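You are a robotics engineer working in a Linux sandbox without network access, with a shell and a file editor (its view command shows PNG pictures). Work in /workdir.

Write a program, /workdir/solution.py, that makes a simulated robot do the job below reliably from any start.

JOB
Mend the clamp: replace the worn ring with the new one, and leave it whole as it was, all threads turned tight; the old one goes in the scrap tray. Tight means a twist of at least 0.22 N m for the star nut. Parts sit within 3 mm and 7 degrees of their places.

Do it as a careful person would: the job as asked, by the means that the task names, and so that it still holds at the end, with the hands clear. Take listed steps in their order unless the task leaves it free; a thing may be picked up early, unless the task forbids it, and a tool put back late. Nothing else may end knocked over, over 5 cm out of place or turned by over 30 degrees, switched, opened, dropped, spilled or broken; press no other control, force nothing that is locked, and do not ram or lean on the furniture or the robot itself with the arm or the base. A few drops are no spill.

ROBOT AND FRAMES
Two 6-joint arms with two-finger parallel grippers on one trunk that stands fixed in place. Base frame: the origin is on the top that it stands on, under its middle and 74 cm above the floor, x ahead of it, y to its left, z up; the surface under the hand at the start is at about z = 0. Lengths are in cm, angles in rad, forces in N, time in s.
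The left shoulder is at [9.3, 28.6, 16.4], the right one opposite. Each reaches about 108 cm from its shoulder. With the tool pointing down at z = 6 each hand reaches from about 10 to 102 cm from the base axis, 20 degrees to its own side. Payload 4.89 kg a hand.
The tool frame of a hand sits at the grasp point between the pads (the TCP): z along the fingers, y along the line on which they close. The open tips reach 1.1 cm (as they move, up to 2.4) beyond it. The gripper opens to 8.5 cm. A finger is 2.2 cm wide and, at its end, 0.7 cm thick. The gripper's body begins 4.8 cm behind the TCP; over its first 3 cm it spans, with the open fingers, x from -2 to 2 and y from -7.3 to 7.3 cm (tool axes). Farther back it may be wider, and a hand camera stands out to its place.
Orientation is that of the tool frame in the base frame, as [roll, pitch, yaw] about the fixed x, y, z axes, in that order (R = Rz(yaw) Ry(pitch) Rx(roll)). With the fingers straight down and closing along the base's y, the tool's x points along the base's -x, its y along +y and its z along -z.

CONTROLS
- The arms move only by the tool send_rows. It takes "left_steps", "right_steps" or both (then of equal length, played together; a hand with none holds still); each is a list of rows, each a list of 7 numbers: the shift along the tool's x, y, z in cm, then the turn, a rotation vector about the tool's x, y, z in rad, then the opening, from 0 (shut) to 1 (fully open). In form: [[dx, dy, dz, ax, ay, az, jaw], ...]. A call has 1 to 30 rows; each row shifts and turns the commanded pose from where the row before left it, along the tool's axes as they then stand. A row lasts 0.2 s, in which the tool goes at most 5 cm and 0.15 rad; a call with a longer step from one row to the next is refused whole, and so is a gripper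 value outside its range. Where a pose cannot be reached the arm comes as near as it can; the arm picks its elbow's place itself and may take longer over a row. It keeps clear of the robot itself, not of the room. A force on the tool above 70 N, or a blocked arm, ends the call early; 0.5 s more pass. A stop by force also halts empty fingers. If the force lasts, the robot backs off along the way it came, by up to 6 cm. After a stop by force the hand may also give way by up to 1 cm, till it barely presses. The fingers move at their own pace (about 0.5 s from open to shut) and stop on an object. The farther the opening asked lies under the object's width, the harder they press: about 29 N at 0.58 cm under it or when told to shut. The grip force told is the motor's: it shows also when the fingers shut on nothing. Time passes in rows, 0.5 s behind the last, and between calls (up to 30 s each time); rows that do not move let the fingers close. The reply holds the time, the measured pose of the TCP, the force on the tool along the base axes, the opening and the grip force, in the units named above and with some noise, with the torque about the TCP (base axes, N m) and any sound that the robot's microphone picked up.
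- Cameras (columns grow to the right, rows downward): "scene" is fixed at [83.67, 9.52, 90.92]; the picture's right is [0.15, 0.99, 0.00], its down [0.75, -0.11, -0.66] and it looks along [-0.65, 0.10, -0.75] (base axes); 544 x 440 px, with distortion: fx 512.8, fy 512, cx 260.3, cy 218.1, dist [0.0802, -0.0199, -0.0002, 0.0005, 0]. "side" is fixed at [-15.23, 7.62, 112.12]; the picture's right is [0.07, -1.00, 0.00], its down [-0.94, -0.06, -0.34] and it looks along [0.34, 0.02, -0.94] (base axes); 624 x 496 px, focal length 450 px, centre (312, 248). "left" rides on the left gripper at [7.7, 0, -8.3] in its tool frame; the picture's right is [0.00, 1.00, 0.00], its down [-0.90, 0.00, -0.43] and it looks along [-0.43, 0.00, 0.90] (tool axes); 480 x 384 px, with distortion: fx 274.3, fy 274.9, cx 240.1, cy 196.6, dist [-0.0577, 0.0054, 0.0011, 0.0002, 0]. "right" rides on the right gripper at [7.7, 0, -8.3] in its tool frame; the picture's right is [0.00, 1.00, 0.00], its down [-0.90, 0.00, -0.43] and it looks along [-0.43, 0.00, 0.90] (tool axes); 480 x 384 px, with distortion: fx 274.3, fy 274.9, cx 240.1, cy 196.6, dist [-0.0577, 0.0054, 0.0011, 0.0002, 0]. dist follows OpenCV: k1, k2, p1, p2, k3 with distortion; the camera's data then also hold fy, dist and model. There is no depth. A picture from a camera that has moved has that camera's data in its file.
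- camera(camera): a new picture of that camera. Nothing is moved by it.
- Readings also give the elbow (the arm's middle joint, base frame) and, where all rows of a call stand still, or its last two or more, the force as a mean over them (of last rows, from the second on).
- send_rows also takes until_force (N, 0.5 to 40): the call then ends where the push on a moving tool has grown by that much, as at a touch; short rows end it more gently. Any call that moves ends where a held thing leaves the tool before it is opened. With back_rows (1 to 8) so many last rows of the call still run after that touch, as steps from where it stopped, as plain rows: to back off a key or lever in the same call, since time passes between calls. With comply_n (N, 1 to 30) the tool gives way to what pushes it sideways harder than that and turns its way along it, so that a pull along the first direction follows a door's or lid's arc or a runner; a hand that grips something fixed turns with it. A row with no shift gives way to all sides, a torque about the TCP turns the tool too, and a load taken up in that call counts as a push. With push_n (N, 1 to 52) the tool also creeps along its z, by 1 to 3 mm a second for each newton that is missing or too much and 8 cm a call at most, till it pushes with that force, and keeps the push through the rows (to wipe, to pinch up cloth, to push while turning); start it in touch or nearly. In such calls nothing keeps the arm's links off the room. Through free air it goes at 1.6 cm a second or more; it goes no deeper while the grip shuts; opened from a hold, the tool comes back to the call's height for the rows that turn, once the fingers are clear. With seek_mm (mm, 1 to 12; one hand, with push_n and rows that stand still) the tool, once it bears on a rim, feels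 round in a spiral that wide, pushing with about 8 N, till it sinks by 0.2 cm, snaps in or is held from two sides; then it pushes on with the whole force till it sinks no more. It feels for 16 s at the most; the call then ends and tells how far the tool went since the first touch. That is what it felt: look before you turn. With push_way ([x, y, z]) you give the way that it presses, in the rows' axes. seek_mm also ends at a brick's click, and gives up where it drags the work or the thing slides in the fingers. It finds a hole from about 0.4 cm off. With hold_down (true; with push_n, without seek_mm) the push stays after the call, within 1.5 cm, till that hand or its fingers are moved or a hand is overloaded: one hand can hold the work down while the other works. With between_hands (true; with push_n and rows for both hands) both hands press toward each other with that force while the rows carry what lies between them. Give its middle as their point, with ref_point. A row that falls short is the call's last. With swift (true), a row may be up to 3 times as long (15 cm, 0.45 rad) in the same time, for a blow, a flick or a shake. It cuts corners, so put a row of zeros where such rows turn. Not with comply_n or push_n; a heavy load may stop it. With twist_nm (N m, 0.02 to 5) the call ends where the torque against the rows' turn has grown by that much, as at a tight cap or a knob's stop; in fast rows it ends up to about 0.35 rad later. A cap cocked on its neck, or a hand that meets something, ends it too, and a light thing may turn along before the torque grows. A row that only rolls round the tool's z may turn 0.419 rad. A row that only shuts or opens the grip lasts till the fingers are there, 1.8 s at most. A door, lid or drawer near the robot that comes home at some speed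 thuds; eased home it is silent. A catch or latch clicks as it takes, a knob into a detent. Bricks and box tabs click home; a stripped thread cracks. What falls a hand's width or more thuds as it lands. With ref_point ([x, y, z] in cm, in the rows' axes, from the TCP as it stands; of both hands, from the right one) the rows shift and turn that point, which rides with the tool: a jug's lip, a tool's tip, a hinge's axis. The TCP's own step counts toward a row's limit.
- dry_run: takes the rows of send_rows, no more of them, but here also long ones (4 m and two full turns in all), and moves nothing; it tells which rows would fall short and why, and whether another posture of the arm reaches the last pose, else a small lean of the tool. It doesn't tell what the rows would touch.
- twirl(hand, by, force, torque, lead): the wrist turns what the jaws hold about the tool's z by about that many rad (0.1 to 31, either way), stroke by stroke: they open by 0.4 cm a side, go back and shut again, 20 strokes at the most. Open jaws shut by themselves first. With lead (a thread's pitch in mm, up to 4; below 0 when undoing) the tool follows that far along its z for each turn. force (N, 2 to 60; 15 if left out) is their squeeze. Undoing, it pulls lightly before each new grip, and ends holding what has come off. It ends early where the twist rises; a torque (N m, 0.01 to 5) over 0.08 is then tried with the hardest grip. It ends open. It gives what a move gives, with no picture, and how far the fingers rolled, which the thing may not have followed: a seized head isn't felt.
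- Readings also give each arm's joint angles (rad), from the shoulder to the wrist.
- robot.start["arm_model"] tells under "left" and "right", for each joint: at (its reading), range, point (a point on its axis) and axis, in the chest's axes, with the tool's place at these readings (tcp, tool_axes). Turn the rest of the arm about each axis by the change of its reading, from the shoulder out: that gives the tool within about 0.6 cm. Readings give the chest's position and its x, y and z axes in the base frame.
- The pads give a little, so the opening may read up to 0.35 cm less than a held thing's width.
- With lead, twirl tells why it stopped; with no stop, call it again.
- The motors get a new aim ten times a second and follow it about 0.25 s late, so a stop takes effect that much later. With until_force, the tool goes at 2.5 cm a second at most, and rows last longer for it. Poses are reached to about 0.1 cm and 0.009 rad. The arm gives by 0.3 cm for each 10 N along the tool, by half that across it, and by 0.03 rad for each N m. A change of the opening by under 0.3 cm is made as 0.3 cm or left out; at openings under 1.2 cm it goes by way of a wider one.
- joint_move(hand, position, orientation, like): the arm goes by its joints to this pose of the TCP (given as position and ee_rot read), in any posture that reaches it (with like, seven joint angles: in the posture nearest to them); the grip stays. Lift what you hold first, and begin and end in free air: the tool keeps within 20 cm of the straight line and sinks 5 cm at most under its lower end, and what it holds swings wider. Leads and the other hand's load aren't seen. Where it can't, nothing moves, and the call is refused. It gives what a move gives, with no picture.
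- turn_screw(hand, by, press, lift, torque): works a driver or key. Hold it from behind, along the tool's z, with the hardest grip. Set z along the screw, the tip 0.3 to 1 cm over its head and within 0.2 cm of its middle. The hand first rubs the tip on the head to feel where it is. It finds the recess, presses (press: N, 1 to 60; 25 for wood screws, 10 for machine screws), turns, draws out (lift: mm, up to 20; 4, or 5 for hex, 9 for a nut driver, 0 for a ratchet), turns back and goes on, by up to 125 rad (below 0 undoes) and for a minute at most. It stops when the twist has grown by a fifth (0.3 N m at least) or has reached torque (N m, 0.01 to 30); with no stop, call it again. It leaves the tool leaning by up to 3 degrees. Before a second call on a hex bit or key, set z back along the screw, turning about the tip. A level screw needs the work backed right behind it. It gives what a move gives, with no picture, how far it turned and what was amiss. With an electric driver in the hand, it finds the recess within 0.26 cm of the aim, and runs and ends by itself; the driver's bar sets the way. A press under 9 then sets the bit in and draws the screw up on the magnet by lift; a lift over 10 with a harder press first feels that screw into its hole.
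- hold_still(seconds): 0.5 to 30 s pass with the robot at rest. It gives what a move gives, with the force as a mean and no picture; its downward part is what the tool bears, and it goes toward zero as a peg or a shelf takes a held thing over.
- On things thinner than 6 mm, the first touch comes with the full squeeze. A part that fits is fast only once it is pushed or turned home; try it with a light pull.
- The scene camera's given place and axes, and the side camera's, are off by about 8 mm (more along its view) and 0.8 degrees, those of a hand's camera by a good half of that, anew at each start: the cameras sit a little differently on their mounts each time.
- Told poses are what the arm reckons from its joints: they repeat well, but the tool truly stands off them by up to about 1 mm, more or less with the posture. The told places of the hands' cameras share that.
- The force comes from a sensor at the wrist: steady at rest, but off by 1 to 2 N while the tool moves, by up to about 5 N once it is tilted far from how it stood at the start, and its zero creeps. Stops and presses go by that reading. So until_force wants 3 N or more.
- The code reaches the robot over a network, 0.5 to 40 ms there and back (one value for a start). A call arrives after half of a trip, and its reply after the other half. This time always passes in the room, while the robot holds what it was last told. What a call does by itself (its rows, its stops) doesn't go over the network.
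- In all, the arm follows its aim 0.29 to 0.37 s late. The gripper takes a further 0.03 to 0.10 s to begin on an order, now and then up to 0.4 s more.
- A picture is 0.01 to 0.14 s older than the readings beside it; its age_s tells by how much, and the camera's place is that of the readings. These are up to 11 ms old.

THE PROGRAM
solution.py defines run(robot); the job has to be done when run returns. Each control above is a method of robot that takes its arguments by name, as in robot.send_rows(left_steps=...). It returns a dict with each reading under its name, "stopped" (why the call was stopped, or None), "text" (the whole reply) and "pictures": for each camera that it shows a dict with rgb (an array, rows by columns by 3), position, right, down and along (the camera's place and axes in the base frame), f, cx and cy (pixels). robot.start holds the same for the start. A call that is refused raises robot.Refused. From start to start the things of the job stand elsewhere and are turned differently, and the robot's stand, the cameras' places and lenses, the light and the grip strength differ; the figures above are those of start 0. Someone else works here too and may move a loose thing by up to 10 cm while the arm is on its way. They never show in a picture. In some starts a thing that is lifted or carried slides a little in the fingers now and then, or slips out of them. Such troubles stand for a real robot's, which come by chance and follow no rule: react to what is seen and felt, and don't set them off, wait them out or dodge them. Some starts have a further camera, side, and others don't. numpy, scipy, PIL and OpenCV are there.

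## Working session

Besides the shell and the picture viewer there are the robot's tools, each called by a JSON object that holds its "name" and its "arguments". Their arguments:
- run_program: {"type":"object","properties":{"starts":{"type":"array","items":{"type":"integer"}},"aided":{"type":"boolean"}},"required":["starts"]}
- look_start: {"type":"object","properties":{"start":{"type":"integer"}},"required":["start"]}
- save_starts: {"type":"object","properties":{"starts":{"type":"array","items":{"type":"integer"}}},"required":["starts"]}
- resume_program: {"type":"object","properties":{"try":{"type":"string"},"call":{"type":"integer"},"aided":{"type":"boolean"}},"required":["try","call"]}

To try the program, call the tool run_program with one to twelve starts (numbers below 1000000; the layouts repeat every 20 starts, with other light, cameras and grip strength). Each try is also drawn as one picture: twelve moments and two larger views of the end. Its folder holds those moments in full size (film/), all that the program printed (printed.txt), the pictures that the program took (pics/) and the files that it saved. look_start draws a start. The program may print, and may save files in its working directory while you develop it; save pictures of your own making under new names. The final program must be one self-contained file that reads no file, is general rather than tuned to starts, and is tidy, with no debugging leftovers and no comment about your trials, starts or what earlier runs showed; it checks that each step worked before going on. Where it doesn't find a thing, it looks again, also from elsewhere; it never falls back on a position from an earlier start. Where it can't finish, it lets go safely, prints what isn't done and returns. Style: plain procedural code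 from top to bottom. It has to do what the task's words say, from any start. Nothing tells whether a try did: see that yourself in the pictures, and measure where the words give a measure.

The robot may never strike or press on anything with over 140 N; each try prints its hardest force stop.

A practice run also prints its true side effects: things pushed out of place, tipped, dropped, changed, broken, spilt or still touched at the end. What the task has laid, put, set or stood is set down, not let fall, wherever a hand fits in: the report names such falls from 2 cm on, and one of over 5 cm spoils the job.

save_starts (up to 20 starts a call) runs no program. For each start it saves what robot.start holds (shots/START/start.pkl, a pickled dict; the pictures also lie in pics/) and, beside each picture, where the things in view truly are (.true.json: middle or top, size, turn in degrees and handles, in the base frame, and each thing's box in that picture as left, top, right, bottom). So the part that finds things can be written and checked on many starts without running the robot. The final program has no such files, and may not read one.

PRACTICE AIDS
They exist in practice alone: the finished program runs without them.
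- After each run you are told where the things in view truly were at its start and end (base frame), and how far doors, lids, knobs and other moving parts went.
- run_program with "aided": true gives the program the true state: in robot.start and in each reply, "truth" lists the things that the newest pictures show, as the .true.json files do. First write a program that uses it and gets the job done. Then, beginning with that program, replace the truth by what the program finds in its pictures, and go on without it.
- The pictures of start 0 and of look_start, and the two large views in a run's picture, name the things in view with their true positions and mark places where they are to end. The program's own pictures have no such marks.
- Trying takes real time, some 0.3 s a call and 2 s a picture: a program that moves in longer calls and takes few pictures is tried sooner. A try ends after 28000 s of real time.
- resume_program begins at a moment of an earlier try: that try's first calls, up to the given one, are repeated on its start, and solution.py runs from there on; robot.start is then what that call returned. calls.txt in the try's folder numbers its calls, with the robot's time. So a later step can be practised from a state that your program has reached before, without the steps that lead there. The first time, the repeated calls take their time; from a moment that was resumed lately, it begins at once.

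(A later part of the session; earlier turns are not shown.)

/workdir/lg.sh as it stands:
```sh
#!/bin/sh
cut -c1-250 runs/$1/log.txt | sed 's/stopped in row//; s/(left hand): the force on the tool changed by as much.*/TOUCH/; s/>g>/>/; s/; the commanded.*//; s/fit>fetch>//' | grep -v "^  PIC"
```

{"name": "run_program", "arguments": {"starts": [100,101,103,104,107,112], "aided": true}}

```text
start 100: the program ran to its end; ended at 1942 s after 994 calls; force stops 0; side effects: none; picture: runs/029_start100/film.png
truly, at the start (base frame, cm): new ring middle [3.7, 14.0, 0.7], turned -11.0 degrees; clamp arm middle [22.5, 4.4, 11.9], turned -90.0 degrees; chip guard middle [22.5, 8.0, 8.0], turned -90.0 degrees; star nut middle [22.5, 8.0, 13.4], turned -90.0 degrees; swing scrap top [21.5, -16.0, 0.4], turned -90.0 degrees; leaflet middle [47.1, 13.9, 13.3], turned -85.0 degrees
truly, at the end (base frame, cm): new ring middle [22.5, 8.0, 7.7], turned -15.0 degrees; clamp arm middle [22.5, 4.5, 11.9], turned -90.0 degrees; chip guard middle [22.5, 8.0, 8.0], turned 51.0 degrees; star nut middle [22.5, 8.0, 13.4], turned 83.0 degrees; worn ring middle [21.5, -15.8, 1.1], turned -93.0 degrees; swing scrap top [21.5, -16.0, 0.4], turned -90.0 degrees; leaflet middle [47.1, 13.9, 13.3], turned -85.0 degrees; scrap tray middle [21.5, -16.0, 1.5], turned -90.0 degrees
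DROP worn ring from [22.3  8.  18. ] h 18 t 0 -> [22.5, 8.0, 7.7] -93.0 0
Trying again: the worn ring slipped out of the fingers
DROP new ring from [  9.2 -12.9  14. ] h 10 t 15 -> [9.2, -12.6, 0.7] -48.0 0
Trying again: the new ring slipped out of the fingers
DROP new ring from [  9.1 -12.6  14. ] h 11 t -7 -> [9.1, -12.6, 0.7] -44.0 0
Trying again: the new ring slipped out of the fingers
Trying again: the hand cannot get to where it has to
Trying again: the hand cannot get to where it has to
DROP new ring from [  9.  -16.   15.1] h 15 t 36 -> [8.4, -3.0, 0.7] -86.0 0
Trying again: the new ring slipped out of the fingers
DROP chip guard from [ 36.1 -19.   14. ] h 10 t 21 -> [36.0, -14.0, 1.0] -89.0 0
Trying again: the chip guard slipped out of the fingers
DROP chip guard from [ 36.1 -14.   14. ] h 14 t 5 -> [36.4, -13.7, 1.0] -66.0 180
Trying again: the chip guard slipped out of the fingers
DROP clamp arm from [10.7 10.  14. ] h 12 t 15 -> [10.6, 12.0, 1.5] -90.0 0
Trying again: the clamp arm slipped out of the fingers
DROP clamp arm from [10.6 13.2 14. ] h 10 t -4 -> [10.5, 11.8, 1.5] -97.0 0
Trying again: the clamp arm slipped out of the fingers
DROP clamp arm from [10.8 12.8 14.9] h 15 t 23 -> [6.7, 22.7, 1.5] -140.0 0
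Trying again: the clamp arm slipped out of the fingers
DROP star nut from [27.1 21.5 14. ] h 13 t -16 -> [26.7, 22.1, 1.5] 82.0 46
Trying again: the star nut slipped out of the fingers
The clamp is mended.

start 101: the program ran to its end; ended at 3037 s after 1670 calls; force stops 0; side effects: none; picture: runs/029_start101/film.png
truly, at the start (base frame, cm): new ring middle [16.9, -0.5, 0.7], turned 6.0 degrees; clamp arm middle [27.5, -5.6, 11.9], turned -90.0 degrees; chip guard middle [27.5, -2.0, 8.0], turned -90.0 degrees; star nut middle [27.5, -2.0, 13.4], turned -90.0 degrees; swing scrap top [26.5, -26.0, 0.4], turned -90.0 degrees; leaflet middle [52.0, -1.4, 13.3], turned -86.0 degrees
truly, at the end (base frame, cm): new ring middle [27.5, -2.0, 7.7], turned -61.0 degrees; clamp arm middle [7.2, 0.7, 1.3], turned -110.0 degrees; chip guard middle [27.5, -2.0, 8.0], turned -36.0 degrees; star nut middle [27.4, 12.9, 1.2], turned 91.0 degrees; worn ring middle [26.6, -25.9, 1.1], turned -15.0 degrees; swing scrap top [26.5, -26.0, 0.4], turned -90.0 degrees; leaflet middle [52.0, -1.4, 13.3], turned -86.0 degrees; scrap tray middle [26.5, -26.0, 1.5], turned -90.0 degrees
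Trying again: the clamp arm slipped out of the fingers
DROP worn ring from [ 29.9 -10.   18. ] h 18 t 0 -> [37.7, -16.6, 0.7] -13.0 0
Trying again: the worn ring slipped out of the fingers
DROP new ring from [17.   0.1 14. ] h 14 t 0 -> [16.0, 0.5, 0.7] 16.0 0
Trying again: the new ring slipped out of the fingers
DROP new ring from [15.9  0.6 14. ] h 12 t 10 -> [16.1, 1.0, 0.7] 18.0 0
Trying again: the new ring slipped out of the fingers
DROP new ring from [16.1  1.  15.1] h 15 t 9 -> [18.0, 2.5, 0.7] 29.0 0
Trying again: the new ring slipped out of the fingers
DROP chip guard from [ 12.5 -15.6  14.8] h 15 t -7 -> [12.7, -15.6, 1.0] -86.0 0
Trying again: the chip guard slipped out of the fingers
DROP chip guard from [ 12.7 -15.5  14. ] h 12 t -12 -> [12.1, -15.6, 1.0] -82.0 0
Trying again: the chip guard slipped out of the fingers
DROP chip guard from [ 12.1 -15.6  14. ] h 11 t -32 -> [18.2, -7.1, 1.0] -13.0 180
Trying again: the chip guard slipped out of the fingers
Trying again: the chip guard is not to be seen
Trying again: the hand did not get to the clamp arm
Trying again: the hand did not get to the clamp arm
Trying again: the hand did not get to the clamp arm
Trying again: the hand did not get to the clamp arm
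Trying again: the hand did not get to the clamp arm
Stopped: the hand did not get to the clamp arm. Not done: fit the clamp arm, screw the star nut tight.

start 103: the program ran to its end; ended at 1487 s after 787 calls; force stops 0; side effects: swing worn was dropped, not set down; picture: runs/029_start103/film.png
truly, at the start (base frame, cm): new ring middle [13.7, 5.3, 0.7], turned 59.0 degrees; clamp arm middle [27.5, 9.4, 11.9], turned -90.0 degrees; chip guard middle [27.5, 13.0, 8.0], turned -90.0 degrees; star nut middle [27.5, 13.0, 13.4], turned -90.0 degrees; swing scrap top [26.5, -11.0, 0.4], turned -90.0 degrees; leaflet middle [60.7, 14.9, 13.3], turned -101.0 degrees; scrap tray middle [26.5, -11.0, 1.5], turned -90.0 degrees
truly, at the end (base frame, cm): new ring middle [13.7, 5.3, 0.7], turned 59.0 degrees; clamp arm middle [39.6, 12.5, 1.5], turned -90.0 degrees; chip guard middle [14.1, 14.5, 1.0], turned -90.0 degrees; star nut middle [32.1, 28.0, 1.2], turned 90.0 degrees; worn ring middle [15.6, 13.7, 2.6], turned -66.0 degrees; swing scrap top [26.5, -11.0, 0.4], turned -90.0 degrees; scrap tray middle [26.5, -11.0, 1.5], turned -90.0 degrees
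DROP worn ring from [25. 13. 18.] h 18 t 0 -> [15.6, 13.7, 2.6] -66.0 0
Trying again: the worn ring slipped out of the fingers
Trying again: the worn ring is not to be seen
Trying again: the worn ring is not to be seen
Trying again: the worn ring is not to be seen
Trying again: the worn ring is not to be seen
Stopped: the worn ring is not to be seen. Not done: put the worn ring in the scrap tray, fit the new ring, press the chip guard on, fit the clamp arm, screw the star nut tight.

start 104: the program ran to its end; ended at 1367 s after 706 calls; force stops 7, the hardest at 70 N; side effects: swing nut is still touched; picture: runs/029_start104/film.png
truly, at the start (base frame, cm): new ring middle [21.9, 21.1, 0.7], turned 135.0 degrees; clamp arm middle [27.5, -0.6, 11.9], turned -90.0 degrees; chip guard middle [27.5, 3.0, 8.0], turned -90.0 degrees; star nut middle [27.5, 3.0, 13.4], turned -90.0 degrees; swing scrap top [26.5, -21.0, 0.4], turned -90.0 degrees; leaflet middle [54.0, 1.7, 13.3], turned -75.0 degrees
truly, at the end (base frame, cm): 
DROP worn ring from [26.7  2.5 18. ] h 18 t 0 -> [12.1, 5.4, 0.7] -46.0 180
Trying again: the worn ring slipped out of the fingers
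DROP new ring from [21.8 21.  14. ] h 12 t -12 -> [21.2, 24.8, 0.7] -118.0 180
Trying again: the new ring slipped out of the fingers
DROP chip guard from [30.5 16.4 14.2] h 14 t 0 -> [29.6, 16.8, 1.0] -90.0 0
Trying again: the chip guard slipped out of the fingers
DROP chip guard from [29.6 16.7 14.8] h 15 t 20 -> [23.1, 18.0, 1.0] -82.0 0
Trying again: the chip guard slipped out of the fingers
DROP chip guard from [23.2 18.1 14. ] h 11 t -3 -> [27.4, 18.3, 1.0] -112.0 0
Trying again: the chip guard slipped out of the fingers
DROP clamp arm from [15.5  2.  14.2] h 14 t 14 -> [15.5, 3.9, 1.5] -90.0 0
Trying again: the clamp arm slipped out of the fingers
DROP clamp arm from [15.4  5.  13.9] h 10 t 10 -> [15.5, 5.5, 1.5] -90.0 0
Trying again: the clamp arm slipped out of the fingers
DROP clamp arm from [15.4  6.7 14. ] h 12 t -2 -> [16.3, 6.4, 1.5] -80.0 0
Trying again: the clamp arm slipped out of the fingers
DROP star nut from [15.5 13.4 14. ] h 14 t 16 -> [25.2, 18.7, 1.2] 156.0 180
Trying again: the star nut slipped out of the fingers
Trying again: the hand met something
Trying again: the hand met something
Trying again: the hand met something
Trying again: the hand met something
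Stopped: the hand met something. Not done: screw the star nut tight.
The hand could not be drawn clear: the hand met something.

start 107: the program ran to its end; ended at 1667 s after 801 calls; force stops 0; side effects: none; picture: runs/029_start107/film.png
truly, at the start (base frame, cm): new ring middle [34.9, 9.1, 0.7], turned -111.0 degrees; clamp arm middle [27.5, -5.6, 11.9], turned -90.0 degrees; chip guard middle [27.5, -2.0, 8.0], turned -90.0 degrees; star nut middle [27.5, -2.0, 13.4], turned -90.0 degrees; swing scrap top [26.5, -26.0, 0.4], turned -90.0 degrees; leaflet middle [51.1, 3.1, 13.3], turned -84.0 degrees
truly, at the end (base frame, cm): clamp arm middle [27.4, -5.6, 11.9], turned -90.0 degrees; chip guard middle [27.5, -2.0, 8.0], turned -145.0 degrees; star nut middle [27.5, -2.0, 13.4], turned 29.0 degrees; worn ring middle [26.5, -25.9, 1.1], turned -147.0 degrees; swing scrap top [26.5, -26.0, 0.4], turned -90.0 degrees; leaflet middle [51.1, 3.1, 13.3], turned -84.0 degrees; scrap tray middle [26.5, -26.0, 1.5], turned -90.0 degrees
DROP worn ring from [26.9 -2.1 18. ] h 18 t 0 -> [27.5, -2.0, 7.7] -146.0 0
Trying again: the worn ring slipped out of the fingers
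DROP new ring from [34.9  9.  15.4] h 15 t 8 -> [35.2, 12.0, 0.7] -105.0 0
Trying again: the new ring slipped out of the fingers
DROP new ring from [35.2 12.1 13.9] h 12 t 26 -> [29.0, 15.5, 0.7] -98.0 0
Trying again: the new ring slipped out of the fingers
DROP new ring from [29.1 15.5 14.5] h 15 t -2 -> [29.2, 15.6, 0.7] -102.0 0
Trying again: the new ring slipped out of the fingers
DROP chip guard from [14.   7.  14.8] h 15 t -17 -> [14.0, 2.6, 1.0] -90.0 0
Trying again: the chip guard slipped out of the fingers
DROP chip guard from [14.1  2.6 15.1] h 15 t 1 -> [13.3, 1.9, 1.0] -84.0 0
Trying again: the chip guard slipped out of the fingers
DROP chip guard from [13.4  1.9 14. ] h 10 t 21 -> [18.6, 4.5, 1.0] -77.0 0
Trying again: the chip guard slipped out of the fingers
DROP clamp arm from [ 14.1 -15.2  14.7] h 15 t -11 -> [14.0, -14.5, 1.5] -91.0 0
Trying again: the clamp arm slipped out of the fingers
DROP clamp arm from [ 14.1 -13.4  14. ] h 10 t -19 -> [14.2, -12.7, 1.5] -92.0 0
Trying again: the clamp arm slipped out of the fingers
DROP clamp arm from [ 14.3 -11.7  14. ] h 10 t -1 -> [13.7, -11.3, 1.5] -107.0 0
Trying again: the clamp arm slipped out of the fingers
DROP star nut from [24.6 12.9 14. ] h 11 t 15 -> [21.4, 13.8, 1.2] 89.0 0
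Trying again: the star nut slipped out of the fingers
DROP star nut from [26.1 12.8 13.9] h 13 t 18 -> [27.1, 11.6, 1.9] 43.0 90
Trying again: the star nut slipped out of the fingers
The clamp is mended.

start 112: the program ran to its end; ended at 1435 s after 775 calls; force stops 0; side effects: none; picture: runs/029_start112/film.png
truly, at the start (base frame, cm): new ring middle [35.5, 31.8, 0.7], turned -170.0 degrees; clamp arm middle [27.5, -0.6, 11.9], turned -90.0 degrees; chip guard middle [27.5, 3.0, 8.0], turned -90.0 degrees; star nut middle [27.5, 3.0, 13.4], turned -90.0 degrees; swing scrap top [26.5, -21.0, 0.4], turned -90.0 degrees; leaflet middle [59.3, 7.8, 13.3], turned -89.0 degrees
truly, at the end (base frame, cm): new ring middle [27.5, 3.0, 7.7], turned -16.0 degrees; clamp arm middle [14.0, 9.8, 1.5], turned -90.0 degrees; chip guard middle [25.4, -11.9, 1.0], turned -36.0 degrees; star nut middle [27.5, 17.9, 1.2], turned 102.0 degrees; worn ring middle [26.4, -21.8, 1.1], turned 89.0 degrees; swing scrap top [26.4, -22.1, 0.4], turned -92.0 degrees; scrap tray middle [26.4, -22.1, 1.5], turned -92.0 degrees
DROP worn ring from [ 28. -11.  18.] h 18 t 0 -> [27.7, -12.7, 0.7] -89.0 0
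Trying again: the worn ring slipped out of the fingers
DROP new ring from [35.5 31.7 14. ] h 10 t -18 -> [35.5, 29.9, 1.8] 180.0 90
Trying again: the new ring slipped out of the fingers
DROP chip guard from [ 35.4 -12.8  14. ] h 10 t -9 -> [36.4, -13.2, 1.0] -91.0 0
Trying again: the chip guard slipped out of the fingers
Trying again: the chip guard slipped out of the fingers
DROP chip guard from [ 36.3 -12.3  14. ] h 11 t -20 -> [31.0, -11.2, 1.0] -82.0 0
Trying again: the chip guard slipped out of the fingers
DROP chip guard from [ 31.  -11.1  14. ] h 10 t -23 -> [25.4, -11.9, 1.0] -36.0 180
Trying again: the chip guard slipped out of the fingers
Trying again: the hand did not get to the chip guard
Stopped: the hand did not get to the chip guard. Not done: press the chip guard on, fit the clamp arm, screw the star nut tight.
```

```bash
cd /workdir && ./lg.sh 029_start104 | sed -n '/DROP star nut/,$p' | grep -v "^    search" | cut -c1-230 | head -120
```

```text
DROP star nut [25.2, 18.7, 1.2] 156.0 180
pick_up>rise>_drop>set_jaws 1183.4 [15.54, 13.43, 13.95] F [-0.6, 1.0, 1.0] w 0.0  | 
free_the_hand 1185.0 [15.54, 13.43, 13.95] F [-0.5, 1.0, 1.0] w 0.0  | 
free_the_hand>set_jaws 1186.5 [15.53, 13.43, 13.95] F [-0.4, 1.1, 0.9] w 4.0  | 
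free_the_hand>rise>rise 1188.1 [15.48, 13.5, 18.06] F [-0.8, 0.5, 0.9] w 4.0  | 
fetch>locate>seen_on_clamp>travel 1190.0 [27.49, 2.97, 17.91] F [-0.3, 1.2, 1.1] w 4.0  | 
  = seen_on_clamp star nut None true [ 25.2  18.7   2.4 156.  180. ] cpu 0.3
locate>hunt>g>examine>set_jaws 1191.9 [27.46, 2.98, 17.92] F [-0.9, 0.9, 0.8] w 8.51  | 
g>hunt>examine>travel 1193.8 [16.67, 12.42, 18.92] F [-0.3, 0.8, 0.9] w 8.51  | 
locate>hunt>g>examine 1194.6 [16.7, 12.35, 19.02] F [-0.6, 0.8, 0.9] w 8.51  | 
g>hunt>examine>travel 1198.0 [16.73, 12.35, 19.0] F [-0.6, 0.8, 0.8] w 8.51  | 
locate>hunt>g>examine 1198.8 [16.74, 12.35, 18.99] F [-0.3, 1.2, 1.0] w 8.51  | 
g>hunt>examine>travel 1202.1 [16.75, 12.36, 18.96] F [-0.6, 1.2, 1.1] w 8.51  | 
locate>hunt>g>examine 1203.0 [16.75, 12.36, 18.97] F [-0.6, 1.0, 1.2] w 8.51  | 
  = examine star nut None true [ 25.2  18.7   2.4 156.  180. ] cpu 4.1
locate>hunt>look_round>travel 1211.7 [27.54, 3.07, 20.03] F [-0.5, 0.9, 1.0] w 8.51  | 
locate>hunt>look_round>travel 1214.4 [33.94, 27.07, 35.97] F [-0.9, 0.7, 0.6] w 8.51  | 
locate>hunt>look_round>travel 1216.9 [27.42, 2.99, 35.96] F [-0.7, 1.2, 1.0] w 8.51  | 
locate>hunt>look_round>travel 1218.4 [27.93, -7.96, 35.94] F [-0.6, 0.8, 0.4] w 8.51  | 
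locate>hunt>look_round>travel 1219.9 [27.44, 3.03, 35.94] F [-0.4, 0.9, 0.9] w 8.51  | 
locate>hunt>look_round>travel 1225.0 [17.99, -1.02, 35.99] F [-0.8, 0.9, 0.5] w 8.51  | 
  = search_bench star nut [(0.6691455245018005, array([25.  , 18.75,  0.  ,  3.14,  0.  ,  0.63])), (0.255881419335141, array([47.94, 17.29,  2.31,  1.16, -0.32, -0.39]))] true [ 25.2  18.7   2.4 156.  180. ] cpu 22.6
g>hunt>examine>travel 1252.8 [27.6, 2.98, 19.89] F [-0.6, 0.7, 0.9] w 8.51  | 
g>hunt>examine>travel 1254.7 [24.98, 18.73, 18.94] F [-0.6, 0.9, 0.6] w 8.51  | 
locate>hunt>g>examine 1255.5 [24.99, 18.72, 18.95] F [-0.5, 0.8, 0.8] w 8.51  | 
g>hunt>examine>travel 1258.8 [25.07, 18.74, 18.92] F [-0.7, 0.8, 1.0] w 8.51  | 
locate>hunt>g>examine 1259.7 [24.96, 18.74, 19.02] F [-0.5, 0.9, 0.7] w 8.51  | 
g>hunt>examine>travel 1263.0 [24.95, 18.74, 18.98] F [-0.6, 0.9, 1.1] w 8.51  | 
locate>hunt>g>examine 1263.9 [25.06, 18.73, 18.98] F [-0.7, 0.7, 1.0] w 8.51  | 
    refine 0.83 [25.13 18.72  1.51] [ 0.61  0.13 36.2 ]
    refine 0.61 [24.87 18.84  1.82] [ 19.85 -10.18 -85.07]
    refine 0.47 [25.   18.33  2.  ] [ 37.99   9.42 -14.16]
    refine 0.49 [24.94 18.41  0.75] [141.51   0.49 -26.  ]
    refine 0.50 [25.38 18.71  0.37] [161.82   6.82  96.51]
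    refine 0.85 [25.13 18.73  0.05] [180.17   0.07  36.26]
  = examine star nut [25.13 18.73  0.05  3.14  0.    0.63] true [ 25.2  18.7   2.4 156.  180. ] cpu 3.8
  = hunt star nut [25.13 18.73  0.05  3.14  0.    0.63] true [ 25.2  18.7   2.4 156.  180. ] cpu 30.6
  dry left hand would fall short: row 7 (row 7: the arm would meet the robot's body; short by 7.1 cm and 0.0 rad; another posture of the arm reaches the las
  dry left hand would fall short: row 5, 6 (row 5: the arm would meet the robot's body; short by 4.7 cm and 0.0 rad; another posture of the arm reaches the 
  dry left hand would fall short: row 5, 6 (row 5: the arm would meet the robot's body; short by 4.3 cm and 0.0 rad; no clear posture reaches the last pose 
  = best_aim star nut [25.79 19.21  2.74 -2.51 -0.5 ] true [ 25.2  18.7   2.4 156.  180. ] cpu 0.1
pick_up>approach>travel 1274.4 [25.62, 19.15, 18.19] F [-1.1, 0.5, 1.4] w 8.51  | 
pick_up>approach>travel 1276.0 [25.76, 19.24, 18.02] F [-0.6, 0.5, 1.9] w 8.51  | 
pick_up>approach>set_jaws 1277.5 [25.75, 19.24, 18.02] F [-0.7, 0.5, 1.8] w 5.84  | 
pick_up>approach 1278.4 [25.75, 19.24, 18.02] F [-0.7, 0.4, 2.0] w 5.84  | 
    refine 0.83 [25.17 18.75  0.05] [180.17   0.07  36.36]
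  = seen_lying star nut [25.17 18.75  0.05  3.14  0.    0.63] true [ 25.2  18.7   2.4 156.  180. ] cpu 0.2
pick_up>approach 1283.3 [25.78, 19.21, 7.72] F [-0.8, 0.7, 2.1] w 5.84  | 
    refine 0.79 [25.17 18.73  0.05] [180.17   0.07  36.46]
  = seen_lying star nut [25.17 18.73  0.05  3.14  0.    0.64] true [ 25.2  18.7   2.4 156.  180. ] cpu 0.1
pick_up>approach 1286.1 [25.82, 19.22, 2.77] F [-0.6, 0.5, 2.1] w 5.84  | 
    refine 0.70 [25.16 18.71  0.05] [180.17   0.07  36.76]
  = seen_lying star nut [25.16 18.71  0.05  3.14  0.    0.64] true [ 25.2  18.7   2.4 156.  180. ] cpu 0.1
pick_up>approach 1287.0 [25.82, 19.22, 2.77] F [-0.6, 0.4, 2.2] w 5.84  | 
pick_up>shut_on>set_jaws 1288.6 [25.84, 19.24, 2.8] F [-1.5, 0.4, 6.4] w 3.71  | 
pick_up>rise>rise 1290.8 [25.76, 19.3, 17.97] F [-0.8, 0.3, 1.0] w 3.71 IN [ 0.03 -0.    1.77] tilt 180 | 
  = free_spot star nut (array([25.99, 20.99,  1.92,  1.57,  0.35, -1.57]), array([27.19, 19.47,  2.69, -1.57,  1.1 ])) true [ 25.1  18.8  17.6 156.  180. ] cpu 1.4
pick_up>park>travel 1297.3 [27.22, 19.47, 17.95] F [0.6, 2.4, 1.4] w 3.71 IN [-0.02 -0.01  1.84] tilt 88 | 
pick_up>park>set_down 1302.0 [27.28, 19.48, 8.59] F [0.5, 2.4, 1.3] w 3.71 IN [0.07 0.02 1.8 ] tilt 90 | stops so far: 1, the hardest at 70 N /  11 (left hand): the force on the tool passed its limit at 70 N (the readings
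pick_up>park>set_down 1303.0 [27.27, 19.49, 8.62] F [0.5, 2.6, 1.2] w 3.71 IN [0.04 0.03 1.81] tilt 90 | stops so far: 1, the hardest at 70 N
free_the_hand 1304.5 [27.27, 19.49, 8.63] F [0.6, 2.4, 1.4] w 3.71 IN [0.04 0.03 1.81] tilt 90 | stops so far: 1, the hardest at 70 N
free_the_hand>rise>rise 1308.0 [27.33, 19.54, 17.95] F [0.7, 2.6, 1.2] w 3.71 IN [ 0.07 -0.04  1.82] tilt 88 | stops so far: 1, the hardest at 70 N
  = free_spot star nut (array([25.99, 20.99,  1.92,  1.57,  0.35, -1.57]), array([27.19, 19.47,  2.69, -1.57,  1.1 ])) true [ 27.3  21.2  18.4 179.   88. ] cpu 1.2
free_the_hand>park>travel 1310.1 [27.16, 19.52, 18.06] F [0.4, 2.7, 0.8] w 3.71 IN [-0.    0.04  1.89] tilt 88 | stops so far: 1, the hardest at 70 N
free_the_hand>park>set_down 1314.8 [27.21, 19.39, 8.46] F [0.6, 2.5, 1.2] w 3.71 IN [ 0.01 -0.02  1.83] tilt 90 | stops so far: 2, the hardest at 70 N /  12 (left hand): the force on the tool passed its limit at 70 N (the readings
free_the_hand>park>set_down 1315.8 [27.2, 19.4, 8.46] F [0.6, 2.6, 1.2] w 3.71 IN [ 0.01 -0.01  1.82] tilt 90 | stops so far: 2, the hardest at 70 N
free_the_hand 1317.3 [27.2, 19.4, 8.46] F [0.6, 2.6, 1.4] w 3.71 IN [ 0.01 -0.01  1.82] tilt 90 | stops so far: 2, the hardest at 70 N
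free_the_hand>rise>rise 1320.8 [27.19, 19.42, 18.03] F [0.5, 2.7, 1.0] w 3.71 IN [ 0.02 -0.01  1.87] tilt 88 | stops so far: 2, the hardest at 70 N
  = free_spot star nut (array([25.99, 20.99,  1.92,  1.57,  0.35, -1.57]), array([27.19, 19.47,  2.69, -1.57,  1.1 ])) true [ 27.2  21.1  18.4 179.   88. ] cpu 1.1
free_the_hand>park>set_down 1326.6 [27.21, 19.42, 8.77] F [0.4, 2.4, 1.5] w 3.71 IN [-0.04 -0.02  1.8 ] tilt 89 | stops so far: 3, the hardest at 70 N /  11 (left hand): the force on the tool passed its limit at 70 N (the readings
free_the_hand>park>set_down 1327.6 [27.22, 19.41, 8.81] F [0.6, 2.3, 1.5] w 3.71 IN [ 0.02 -0.02  1.78] tilt 89 | stops so far: 3, the hardest at 70 N
free_the_hand 1329.2 [27.22, 19.42, 8.78] F [0.3, 3.1, 2.1] w 3.71 IN [-0.05 -0.03  1.81] tilt 89 | stops so far: 3, the hardest at 70 N
free_the_hand>rise>rise 1332.6 [27.18, 19.44, 18.0] F [0.6, 2.5, 1.0] w 3.71 IN [0.04 0.01 1.84] tilt 88 | stops so far: 3, the hardest at 70 N
  = free_spot star nut (array([25.99, 20.99,  1.92,  1.57,  0.35, -1.57]), array([27.19, 19.47,  2.69, -1.57,  1.1 ])) true [ 27.2  21.1  18.4 179.   88. ] cpu 1.3
free_the_hand>park>set_down 1338.8 [27.3, 19.35, 8.43] F [0.6, 2.5, 1.4] w 3.71 IN [ 0.06 -0.01  1.85] tilt 90 | stops so far: 4, the hardest at 70 N /  11 (left hand): the force on the tool passed its limit at 70 N (the readings
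free_the_hand>park>set_down 1339.8 [27.25, 19.31, 8.45] F [0.5, 2.5, 1.7] w 3.71 IN [0.02 0.04 1.8 ] tilt 90 | stops so far: 4, the hardest at 70 N
free_the_hand 1341.3 [27.25, 19.31, 8.45] F [0.6, 2.6, 1.4] w 3.71 IN [0.02 0.04 1.8 ] tilt 90 | stops so far: 4, the hardest at 70 N
free_the_hand>rise>rise 1344.8 [27.21, 19.39, 18.06] F [0.6, 2.1, 1.4] w 3.71 IN [-0.03 -0.02  1.82] tilt 88 | stops so far: 4, the hardest at 70 N
  = free_spot star nut (array([25.99, 20.99,  1.92,  1.57,  0.35, -1.57]), array([27.19, 19.47,  2.69, -1.57,  1.1 ])) true [ 27.2  21.   18.4 179.   88. ] cpu 1.4
free_the_hand>park>travel 1347.0 [27.2, 19.46, 18.02] F [0.3, 2.2, 1.3] w 3.71 IN [ 0.01 -0.01  1.83] tilt 88 | stops so far: 4, the hardest at 70 N
free_the_hand>park>set_down 1351.7 [27.2, 19.47, 8.74] F [0.5, 2.4, 1.8] w 3.71 IN [0.01 0.   1.83] tilt 89 | stops so far: 5, the hardest at 70 N /  11 (left hand): the force on the tool passed its limit at 70 N (the readings
free_the_hand>park>set_down 1352.7 [27.2, 19.48, 8.73] F [0.4, 2.9, 1.6] w 3.71 IN [0.02 0.   1.82] tilt 89 | stops so far: 5, the hardest at 70 N
_run_module_as_main>_run_code><module>>run>run>withdraw>free_the_hand 1354.2 [27.2, 19.48, 8.73] F [0.5, 2.3, 1.6] w 3.71 IN [0.02 0.   1.82] tilt 89 | stops so far: 5, the hardest at 70 N
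run>withdraw>free_the_hand>rise>rise 1357.7 [27.18, 19.46, 17.98] F [0.2, 2.8, 1.3] w 3.71 IN [0.04 0.02 1.82] tilt 88 | stops so far: 5, the hardest at 70 N
  = free_spot star nut (array([25.99, 20.99,  1.92,  1.57,  0.35, -1.57]), array([27.19, 19.47,  2.69, -1.57,  1.1 ])) true [ 27.2  21.1  18.4 179.   88. ] cpu 1.5
run>withdraw>free_the_hand>park>set_down 1364.1 [27.09, 19.47, 8.24] F [0.4, 2.7, 1.7] w 3.71 IN [ 0.07 -0.02  1.83] tilt 91 | stops so far: 6, the hardest at 70 N /  12 (left hand): the force on the tool passed its limit at 70 N 
run>withdraw>free_the_hand>park>set_down 1365.1 [27.13, 19.46, 8.26] F [0.2, 2.6, 1.3] w 3.71 IN [0.05 0.05 1.85] tilt 91 | stops so far: 6, the hardest at 70 N
<module>>run>run>withdraw>feel_down 1366.2 [27.07, 19.44, 8.27] F [0.3, 1.6, 2.0] w 3.71 IN [ 0.01 -0.    1.79] tilt 91 | stops so far: 7, the hardest at 70 N /  3 (left hand): the force on the tool passed its limit at 70 N (the r
<module>>run>run>withdraw>feel_down 1367.2 [27.08, 19.43, 8.19] F [-5.0, 4.4, 13.5] w 3.71 IN [-0.01 -0.    1.8 ] tilt 91 | stops so far: 7, the hardest at 70 N
```

View /workdir/runs/029_start104/film.png

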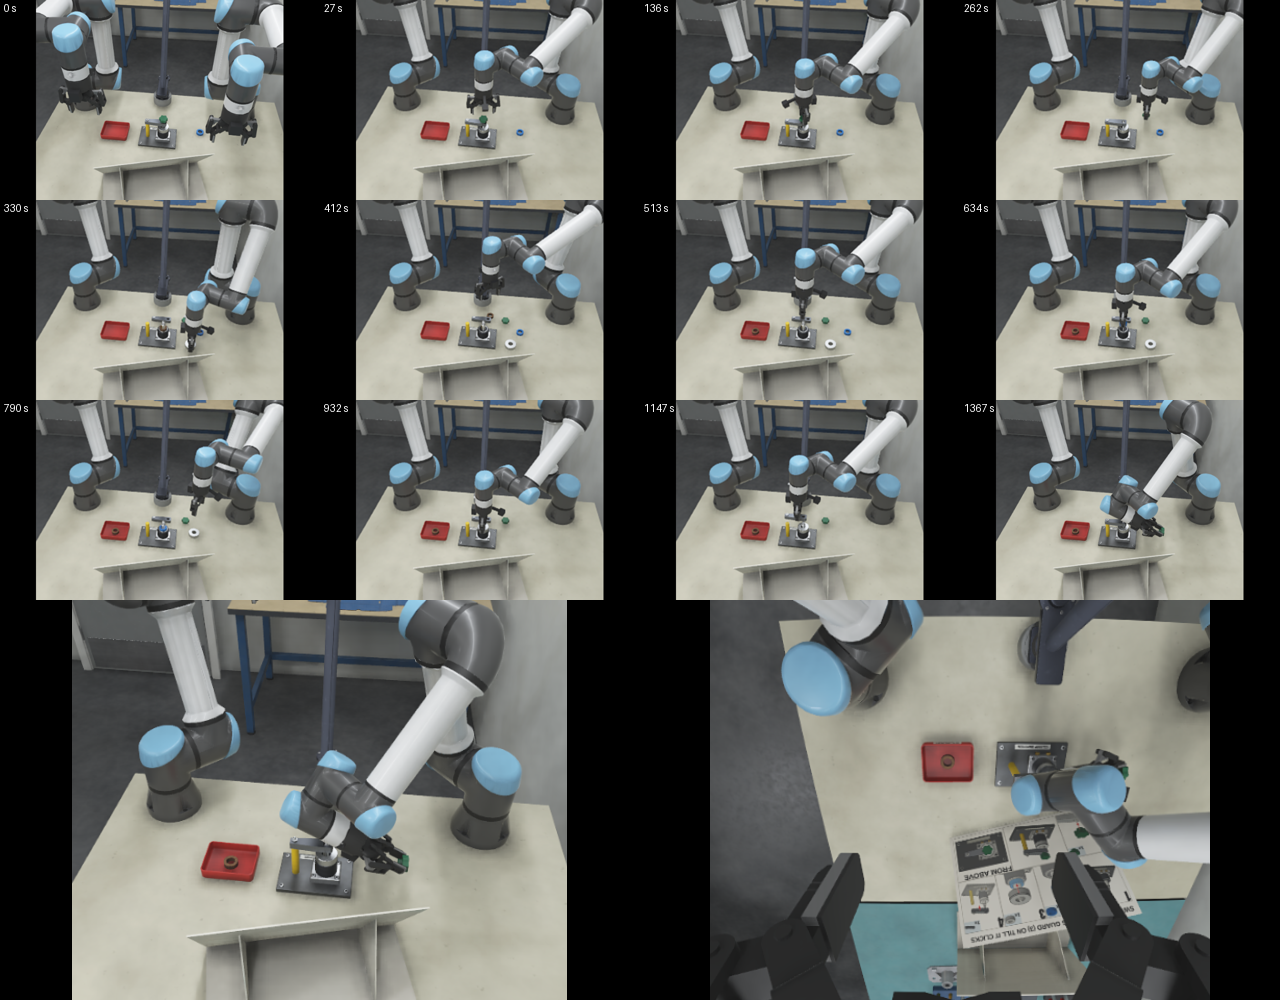

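```bash
cd /workdir && ./lg.sh 029_start101 | grep -v "^    search\|examine>\|>examine \|look_round>" | grep -n "" | sed -n '/DROP chip guard \[18.2/,$p' | cut -c1-215 | grep "= \|dry\|push_over\|TOUCH\|stop" | head -70
```

```text
337:  = seen_on_clamp chip guard None true [ 18.2   -7.1    1.95 -13.   180.  ] cpu 1.0
338:  = examine chip guard None true [ 18.2   -7.1    1.95 -13.   180.  ] cpu 2.2
339:  = search_bench chip guard [(0.5725241502126058, array([18.25, -6.75,  0.  ,  3.14,  0.  ,  0.  ])), (0.5199549694856008, array([18.5 , -7.75,  0.  ,  3.14,  0.  ,  0.  ]))] true [ 18.2   -7.1    1.95 -13.   18
349:  = examine chip guard [18.22 -7.12  0.02  3.13 -0.01  0.  ] true [ 18.2   -7.1    1.95 -13.   180.  ] cpu 2.6
350:  = hunt chip guard [18.22 -7.12  0.02  3.13 -0.01  0.  ] true [ 18.2   -7.1    1.95 -13.   180.  ] cpu 22.3
351:  = best_aim chip guard [17.46 -7.42  2.72  0.39 -0.5 ] true [ 18.2   -7.1    1.95 -13.   180.  ] cpu 0.1
356:  = seen_lying chip guard [18.21 -7.16  0.02  3.13 -0.01  0.02] true [ 18.2   -7.1    1.95 -13.   180.  ] cpu 0.7
359:  = seen_lying chip guard [18.2  -7.17  0.02  3.13 -0.01  0.06] true [ 18.2   -7.1    1.95 -13.   180.  ] cpu 0.1
362:  = seen_lying chip guard [18.21 -7.19  0.02  3.13 -0.01  0.  ] true [ 18.2   -7.1    1.95 -13.   180.  ] cpu 0.1
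366:  = free_spot chip guard (array([  7.99, -17.05,   2.6 ,   1.57,   0.  ,  -0.77]), array([  9.92, -17.24,   3.37,  -0.77,   1.1 ])) true [ 18.3   -7.1   17.15 -14.   180.  ] cpu 1.7
370:fetch>pick_up>park>set_down>feel_down 963.8 [9.9, -17.21, 3.49] F [-0.6, -2.5, -0.6] w 5.21 IN [-0.02  0.03  1.92] tilt 89 |  16 TOUCH
375:  = examine chip guard None true [   9.1   -15.5     3.55 -134.     90.  ] cpu 2.1
376:  = search_bench chip guard [(0.3471047133207321, array([ 18.55, -21.75,   2.6 ,   1.57,   0.  ,  -1.57])), (0.3407325893640518, array([  9.5 , -15.32,   0.89,   2.79,   0.  ,   0.  ]))] true [   9.1   -15.5    
378:  = examine chip guard None true [   9.1   -15.5     3.55 -134.     90.  ] cpu 2.5
379:  = examine chip guard None true [   9.1   -15.5     3.55 -134.     90.  ] cpu 2.3
380:  dry left hand would fall short: row 3, 4, 5, 6, 7 (row 3: the arm would meet the other arm; short by 4.4 cm and 0.0 rad; another posture of the arm reache
381:  dry left hand would fall short: row 3, 4, 5, 6, 7 (row 3: the arm would meet the other arm; short by 4.4 cm and 0.0 rad; another posture of the arm reache
382:  dry left hand would fall short: row 3, 4, 5, 6, 7 (row 3: the arm would meet the other arm; short by 4.4 cm and 0.0 rad; another posture of the arm reache
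384:  = examine chip guard None true [   9.1   -15.5     3.55 -134.     90.  ] cpu 2.3
387:  = examine chip guard None true [   9.1   -15.5     3.55 -134.     90.  ] cpu 2.5
388:  = search_bench chip guard [(0.5849654339253902, array([  9.34, -15.28,   0.89,   2.79,   0.  ,  -0.52])), (0.45066660698503264, array([ 18.55, -22.5 ,   2.6 ,   1.57,   0.  ,  -1.57]))] true [   9.1   -15.5   
389:  = examine chip guard None true [   9.1   -15.5     3.55 -134.     90.  ] cpu 2.3
391:  = examine chip guard None true [   9.1   -15.5     3.55 -134.     90.  ] cpu 1.9
393:  = examine chip guard None true [   9.1   -15.5     3.55 -134.     90.  ] cpu 2.4
397:  = examine chip guard None true [   9.1   -15.5     3.55 -134.     90.  ] cpu 2.7
401:  = seen_on_clamp chip guard None true [   9.1   -15.5     3.55 -134.     90.  ] cpu 0.9
405:  = examine chip guard None true [   9.1   -15.5     3.55 -134.     90.  ] cpu 1.8
406:  = search_bench chip guard [(0.3523415792733431, array([ 18.55, -21.5 ,   2.6 ,   1.57,   0.  ,  -1.57])), (0.3511391431093216, array([11.93, -6.75,  2.36,  2.01,  0.  ,  0.52]))] true [   9.1   -15.5     3.55 
408:  = examine chip guard None true [   9.1   -15.5     3.55 -134.     90.  ] cpu 2.7
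409:  dry left hand would fall short: row 3, 4 (row 3: the arm would meet the other arm; short by 1.6 cm and 0.0 rad; another posture of the arm reaches the las
411:  = examine chip guard None true [   9.1   -15.5     3.55 -134.     90.  ] cpu 2.6
412:  dry left hand would fall short: row 5, 6, 7, 8, 9, 10 (row 5: the arm would meet the other arm; short by 1.9 cm and 0.541 rad; another posture of the arm 
413:  dry left hand would fall short: row 5, 6, 7, 8, 9, 10 (row 5: the arm would meet the other arm; short by 1.0 cm and 0.332 rad; another posture of the arm 
414:  dry left hand would fall short: row 6, 7, 8, 9, 10 (row 6: the arm would meet the other arm; short by 1.9 cm and 0.82 rad; another posture of the arm reac
415:  dry left hand would fall short: row 6, 7, 8, 9 (row 6: the arm would meet the other arm; short by 0.6 cm and 0.297 rad; another posture of the arm reaches
417:  = examine chip guard [  8.42 -14.85   2.66   1.57   0.04  -2.34] true [   9.1   -15.5     3.55 -134.     90.  ] cpu 2.5
418:  = hunt chip guard [  8.42 -14.85   2.66   1.57   0.04  -2.34] true [   9.1   -15.5     3.55 -134.     90.  ] cpu 24.2
419:  = best_aim chip guard [  9.28 -15.69   4.35  -0.77   0.  ] true [   9.1   -15.5     3.55 -134.     90.  ] cpu 0.0
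424:  = seen_lying chip guard [  8.4  -14.83   2.66   1.57   0.04  -2.36] true [   9.1   -15.5     3.55 -134.     90.  ] cpu 0.7
427:  = seen_lying chip guard [  8.42 -14.88   2.66   1.57   0.04  -2.34] true [   9.1   -15.5     3.55 -134.     90.  ] cpu 0.1
430:  = seen_lying chip guard [  8.43 -14.87   2.66   1.57   0.04  -2.35] true [   9.1   -15.5     3.55 -134.     90.  ] cpu 0.1
434:  = free_spot chip guard (array([34.99, 26.45,  2.67,  0.35,  0.  , -1.57]), array([35.4 , 24.94,  2.32, -1.57,  1.1 ])) true [   9.    -15.5    17.05 -134.     90.  ] cpu 1.6
438:fetch>pick_up>park>set_down>feel_down 1382.4 [35.45, 24.92, 2.48] F [0.0, -1.3, 0.7] w 5.12 IN [ 0.39 -0.05  1.8 ] tilt 25 |  15 TOUCH
449:  = examine chip guard [35.19 27.17  1.91  0.    0.    1.44] true [ 35.2   27.2    1.95 136.     0.  ] cpu 3.1
450:  = hunt chip guard [35.19 27.17  1.91  0.    0.    1.44] true [ 35.2   27.2    1.95 136.     0.  ] cpu 3.1
451:  = best_aim chip guard [35.19 27.17  2.41  1.44  0.  ] true [ 35.2   27.2    1.95 136.     0.  ] cpu 0.1
456:  = seen_lying chip guard [35.2  27.16  1.91 -0.    0.    1.44] true [ 35.2   27.2    1.95 136.     0.  ] cpu 0.8
459:  = seen_lying chip guard [35.18 27.13  1.91 -0.    0.    1.44] true [ 35.2   27.2    1.95 136.     0.  ] cpu 0.1
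462:  = seen_lying chip guard [35.21 27.17  1.91 -0.    0.    1.44] true [ 35.2   27.2    1.95 136.     0.  ] cpu 0.0
467:  = held_offset chip guard [-0.02 -0.02 -0.55] true [ 27.5   -2.1   17.35 -36.     0.  ] cpu 0.3
469:fit>slide_on>feel_down 1433.3 [27.51, -2.02, 9.64] F [0.1, 0.8, 0.8] w 5.21 IN [ 0.02 -0.01  1.54] tilt 0 |  25 TOUCH
475:fit>snap_guard>feel_down 1441.1 [27.5, -2.03, 11.43] F [-0.1, 0.2, 1.2] w 2.75  |  7 TOUCH
481:  = seen_on_clamp chip guard [27.48 -2.03  8.9  -0.    0.01 -1.57] true [ 27.5   -2.     8.95 -36.     0.  ] cpu 0.9
482:fetch>pick_up>approach>push_over>travel 1454.2 [8.01, -1.17, 17.91] F [0.6, 0.9, -0.5] w 7.33  | 
483:pick_up>approach>push_over>set_jaws 1455.8 [8.01, -1.18, 17.91] F [0.4, 0.4, -0.8] w 0.0  | 
484:pick_up>approach>push_over 1461.9 [7.98, -1.2, 4.22] F [0.0, 0.2, 0.8] w 0.0  | 
485:pick_up>approach>push_over 1464.2 [8.82, -2.95, 4.25] F [-0.2, 0.9, -0.4] w 0.0  |  9 TOUCH
486:pick_up>approach>push_over 1465.3 [8.83, -2.95, 4.24] F [0.1, 1.0, -0.3] w 0.0  | 
487:pick_up>approach>push_over>rise>rise 1466.9 [8.81, -2.91, 17.95] F [-0.1, 0.3, -0.5] w 0.0  | 
493:  = examine clamp arm [13.5  -1.92  1.45  1.57  0.08 -2.71] true [  14.13   -3.3     1.6  -155.     90.  ] cpu 8.6
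494:  = hunt clamp arm [13.5  -1.92  1.45  1.57  0.08 -2.71] true [  14.13   -3.3     1.6  -155.     90.  ] cpu 8.6
495:fetch>pick_up>approach>push_over>travel 1502.1 [10.34, -1.1, 17.89] F [0.4, 0.4, 0.5] w 8.53  | 
496:pick_up>approach>push_over>set_jaws 1502.9 [10.34, -1.11, 17.89] F [0.3, 0.7, -0.1] w 0.0  | 
497:pick_up>approach>push_over 1509.0 [10.4, -1.11, 4.23] F [-0.5, 0.5, 0.4] w 0.0  | 
498:pick_up>approach>push_over 1512.1 [11.89, -4.26, 4.23] F [-0.5, 2.0, 1.8] w 0.0  | 
499:pick_up>approach>push_over>rise>rise 1513.8 [11.77, -4.22, 18.01] F [0.2, 0.1, -0.6] w 0.0  | 
505:  = examine clamp arm [14.85 -4.91  1.49  1.57  0.07 -2.94] true [  15.18   -6.36    1.6  -168.     90.  ] cpu 8.4
506:  = hunt clamp arm [14.85 -4.91  1.49  1.57  0.07 -2.94] true [  15.18   -6.36    1.6  -168.     90.  ] cpu 8.4
507:fetch>pick_up>approach>push_over>travel 1539.8 [15.54, -3.13, 36.04] F [0.1, 0.7, -0.8] w 8.53  | 
508:fetch>pick_up>approach>push_over>travel 1546.3 [12.02, -3.42, 36.04] F [0.4, 0.5, 0.1] w 8.53  | 
```

```bash
cd /workdir && ./lg.sh 029_start112 | grep -v "^    search\|examine>\|>examine \|look_round>" | sed -n '/DROP chip guard \[25.4/,$p' | cut -c1-215 | grep "= \|dry\|push_over\|TOUCH\|stop\|shut_on" | head -50
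```

```text
  = seen_on_clamp chip guard None true [ 25.4  -11.9    1.95 -36.   180.  ] cpu 0.9
  = examine chip guard None true [ 25.4  -11.9    1.95 -36.   180.  ] cpu 1.8
  = search_bench chip guard [(0.6154077425599098, array([52.11, -2.75,  3.16,  1.13,  0.  ,  1.57])), (0.515104278922081, array([ 25.25, -12.32,   0.89,   2.79,   0.  ,   0.  ]))] true [ 25.4  -11.9    1.95 -36.   1
  = examine chip guard None true [ 25.4  -11.9    1.95 -36.   180.  ] cpu 1.8
  = examine chip guard [ 25.39 -11.79   0.03   3.14  -0.     0.  ] true [ 25.4  -11.9    1.95 -36.   180.  ] cpu 3.0
  = hunt chip guard [ 25.39 -11.79   0.03   3.14  -0.     0.  ] true [ 25.4  -11.9    1.95 -36.   180.  ] cpu 22.3
  = best_aim chip guard [ 25.07 -12.55   2.73   1.18  -0.5 ] true [ 25.4  -11.9    1.95 -36.   180.  ] cpu 0.1
  = seen_lying chip guard [ 25.36 -11.8    0.03   3.14  -0.     0.  ] true [ 25.4  -11.9    1.95 -36.   180.  ] cpu 0.7
  = seen_lying chip guard [ 25.36 -11.8    0.03   3.14  -0.     0.  ] true [ 25.4  -11.9    1.95 -36.   180.  ] cpu 0.1
  = seen_lying chip guard None true [ 25.4  -11.9    1.95 -36.   180.  ] cpu 0.1
  = examine chip guard [ 25.4  -11.8   -0.02   3.14  -0.01  -0.01] true [ 25.4  -11.9    1.95 -36.   180.  ] cpu 3.6
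  = hunt chip guard [ 25.4  -11.8   -0.02   3.14  -0.01  -0.01] true [ 25.4  -11.9    1.95 -36.   180.  ] cpu 3.6
  = best_aim chip guard [ 25.07 -12.54   2.67   1.17  -0.5 ] true [ 25.4  -11.9    1.95 -36.   180.  ] cpu 0.1
  = seen_lying chip guard [ 25.38 -11.81  -0.02   3.14  -0.01  -0.01] true [ 25.4  -11.9    1.95 -36.   180.  ] cpu 0.7
  = seen_lying chip guard [ 25.4  -11.76  -0.02   3.14  -0.01  -0.  ] true [ 25.4  -11.9    1.95 -36.   180.  ] cpu 0.1
  = seen_lying chip guard None true [ 25.4  -11.9    1.95 -36.   180.  ] cpu 0.1
  = examine chip guard [ 25.38 -11.8   -0.02   3.14   0.    -0.01] true [ 25.4  -11.9    1.95 -36.   180.  ] cpu 3.6
  = hunt chip guard [ 25.38 -11.8   -0.02   3.14   0.    -0.01] true [ 25.4  -11.9    1.95 -36.   180.  ] cpu 3.6
  = best_aim chip guard [ 25.06 -12.55   2.67   1.17  -0.5 ] true [ 25.4  -11.9    1.95 -36.   180.  ] cpu 0.1
  = seen_lying chip guard [ 25.38 -11.77  -0.02   3.14   0.    -0.01] true [ 25.4  -11.9    1.95 -36.   180.  ] cpu 0.8
  = seen_lying chip guard [ 25.36 -11.78  -0.02   3.14   0.    -0.01] true [ 25.4  -11.9    1.95 -36.   180.  ] cpu 0.1
  = seen_lying chip guard None true [ 25.4  -11.9    1.95 -36.   180.  ] cpu 0.1
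  = examine chip guard [ 25.38 -11.8    0.02   3.14   0.     0.02] true [ 25.4  -11.9    1.95 -36.   180.  ] cpu 4.0
  = hunt chip guard [ 25.38 -11.8    0.02   3.14   0.     0.02] true [ 25.4  -11.9    1.95 -36.   180.  ] cpu 4.0
  = best_aim chip guard [ 25.09 -12.55   2.72   1.2   -0.5 ] true [ 25.4  -11.9    1.95 -36.   180.  ] cpu 0.1
  = seen_lying chip guard [ 25.37 -11.81   0.02   3.14   0.     0.02] true [ 25.4  -11.9    1.95 -36.   180.  ] cpu 0.8
  = seen_lying chip guard [ 25.35 -11.85   0.02   3.14   0.     0.02] true [ 25.4  -11.9    1.95 -36.   180.  ] cpu 0.1
  = seen_lying chip guard None true [ 25.4  -11.9    1.95 -36.   180.  ] cpu 0.1
  = examine chip guard [ 25.38 -11.79   0.07   3.14  -0.     0.05] true [ 25.4  -11.9    1.95 -36.   180.  ] cpu 2.3
  = hunt chip guard [ 25.38 -11.79   0.07   3.14  -0.     0.05] true [ 25.4  -11.9    1.95 -36.   180.  ] cpu 2.3
  = best_aim chip guard [ 25.1  -12.55   2.77   1.23  -0.5 ] true [ 25.4  -11.9    1.95 -36.   180.  ] cpu 0.1
  = seen_lying chip guard [ 25.36 -11.84   0.07   3.14  -0.     0.05] true [ 25.4  -11.9    1.95 -36.   180.  ] cpu 0.7
  = seen_lying chip guard [ 25.34 -11.88   0.07   3.14  -0.     0.02] true [ 25.4  -11.9    1.95 -36.   180.  ] cpu 0.1
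  = seen_lying chip guard None true [ 25.4  -11.9    1.95 -36.   180.  ] cpu 0.1
  = examine chip guard [ 25.4  -11.8    0.01   3.14  -0.     0.  ] true [ 25.4  -11.9    1.95 -36.   180.  ] cpu 2.3
  = hunt chip guard [ 25.4  -11.8    0.01   3.14  -0.     0.  ] true [ 25.4  -11.9    1.95 -36.   180.  ] cpu 2.3
  = best_aim chip guard [ 25.08 -12.55   2.7    1.18  -0.5 ] true [ 25.4  -11.9    1.95 -36.   180.  ] cpu 0.1
  = seen_lying chip guard [ 25.37 -11.8    0.01   3.14  -0.     0.  ] true [ 25.4  -11.9    1.95 -36.   180.  ] cpu 0.6
  = seen_lying chip guard [ 25.37 -11.8    0.01   3.14  -0.     0.  ] true [ 25.4  -11.9    1.95 -36.   180.  ] cpu 0.1
  = seen_lying chip guard None true [ 25.4  -11.9    1.95 -36.   180.  ] cpu 0.1
  = examine chip guard [ 25.38 -11.83   0.01   3.14  -0.    -0.  ] true [ 25.4  -11.9    1.95 -36.   180.  ] cpu 2.1
  = hunt chip guard [ 25.38 -11.83   0.01   3.14  -0.    -0.  ] true [ 25.4  -11.9    1.95 -36.   180.  ] cpu 2.1
  = seen_on_clamp chip guard None true [ 25.4  -11.9    1.95 -36.   180.  ] cpu 0.9
  = examine chip guard [ 25.38 -11.79   0.01   3.14  -0.     0.01] true [ 25.4  -11.9    1.95 -36.   180.  ] cpu 3.2
  = hunt chip guard [ 25.38 -11.79   0.01   3.14  -0.     0.01] true [ 25.4  -11.9    1.95 -36.   180.  ] cpu 3.2
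  = best_aim chip guard [ 25.07 -12.55   2.7    1.19  -0.5 ] true [ 25.4  -11.9    1.95 -36.   180.  ] cpu 0.1
  = seen_lying chip guard [ 25.35 -11.8    0.01   3.14  -0.     0.01] true [ 25.4  -11.9    1.95 -36.   180.  ] cpu 0.8
  = seen_lying chip guard [ 25.38 -11.79   0.01   3.14  -0.     0.01] true [ 25.4  -11.9    1.95 -36.   180.  ] cpu 0.1
  = seen_lying chip guard None true [ 25.4  -11.9    1.95 -36.   180.  ] cpu 0.1
  = examine chip guard [ 25.39 -11.8   -0.03   3.14  -0.    -0.03] true [ 25.4  -11.9    1.95 -36.   180.  ] cpu 2.2
```

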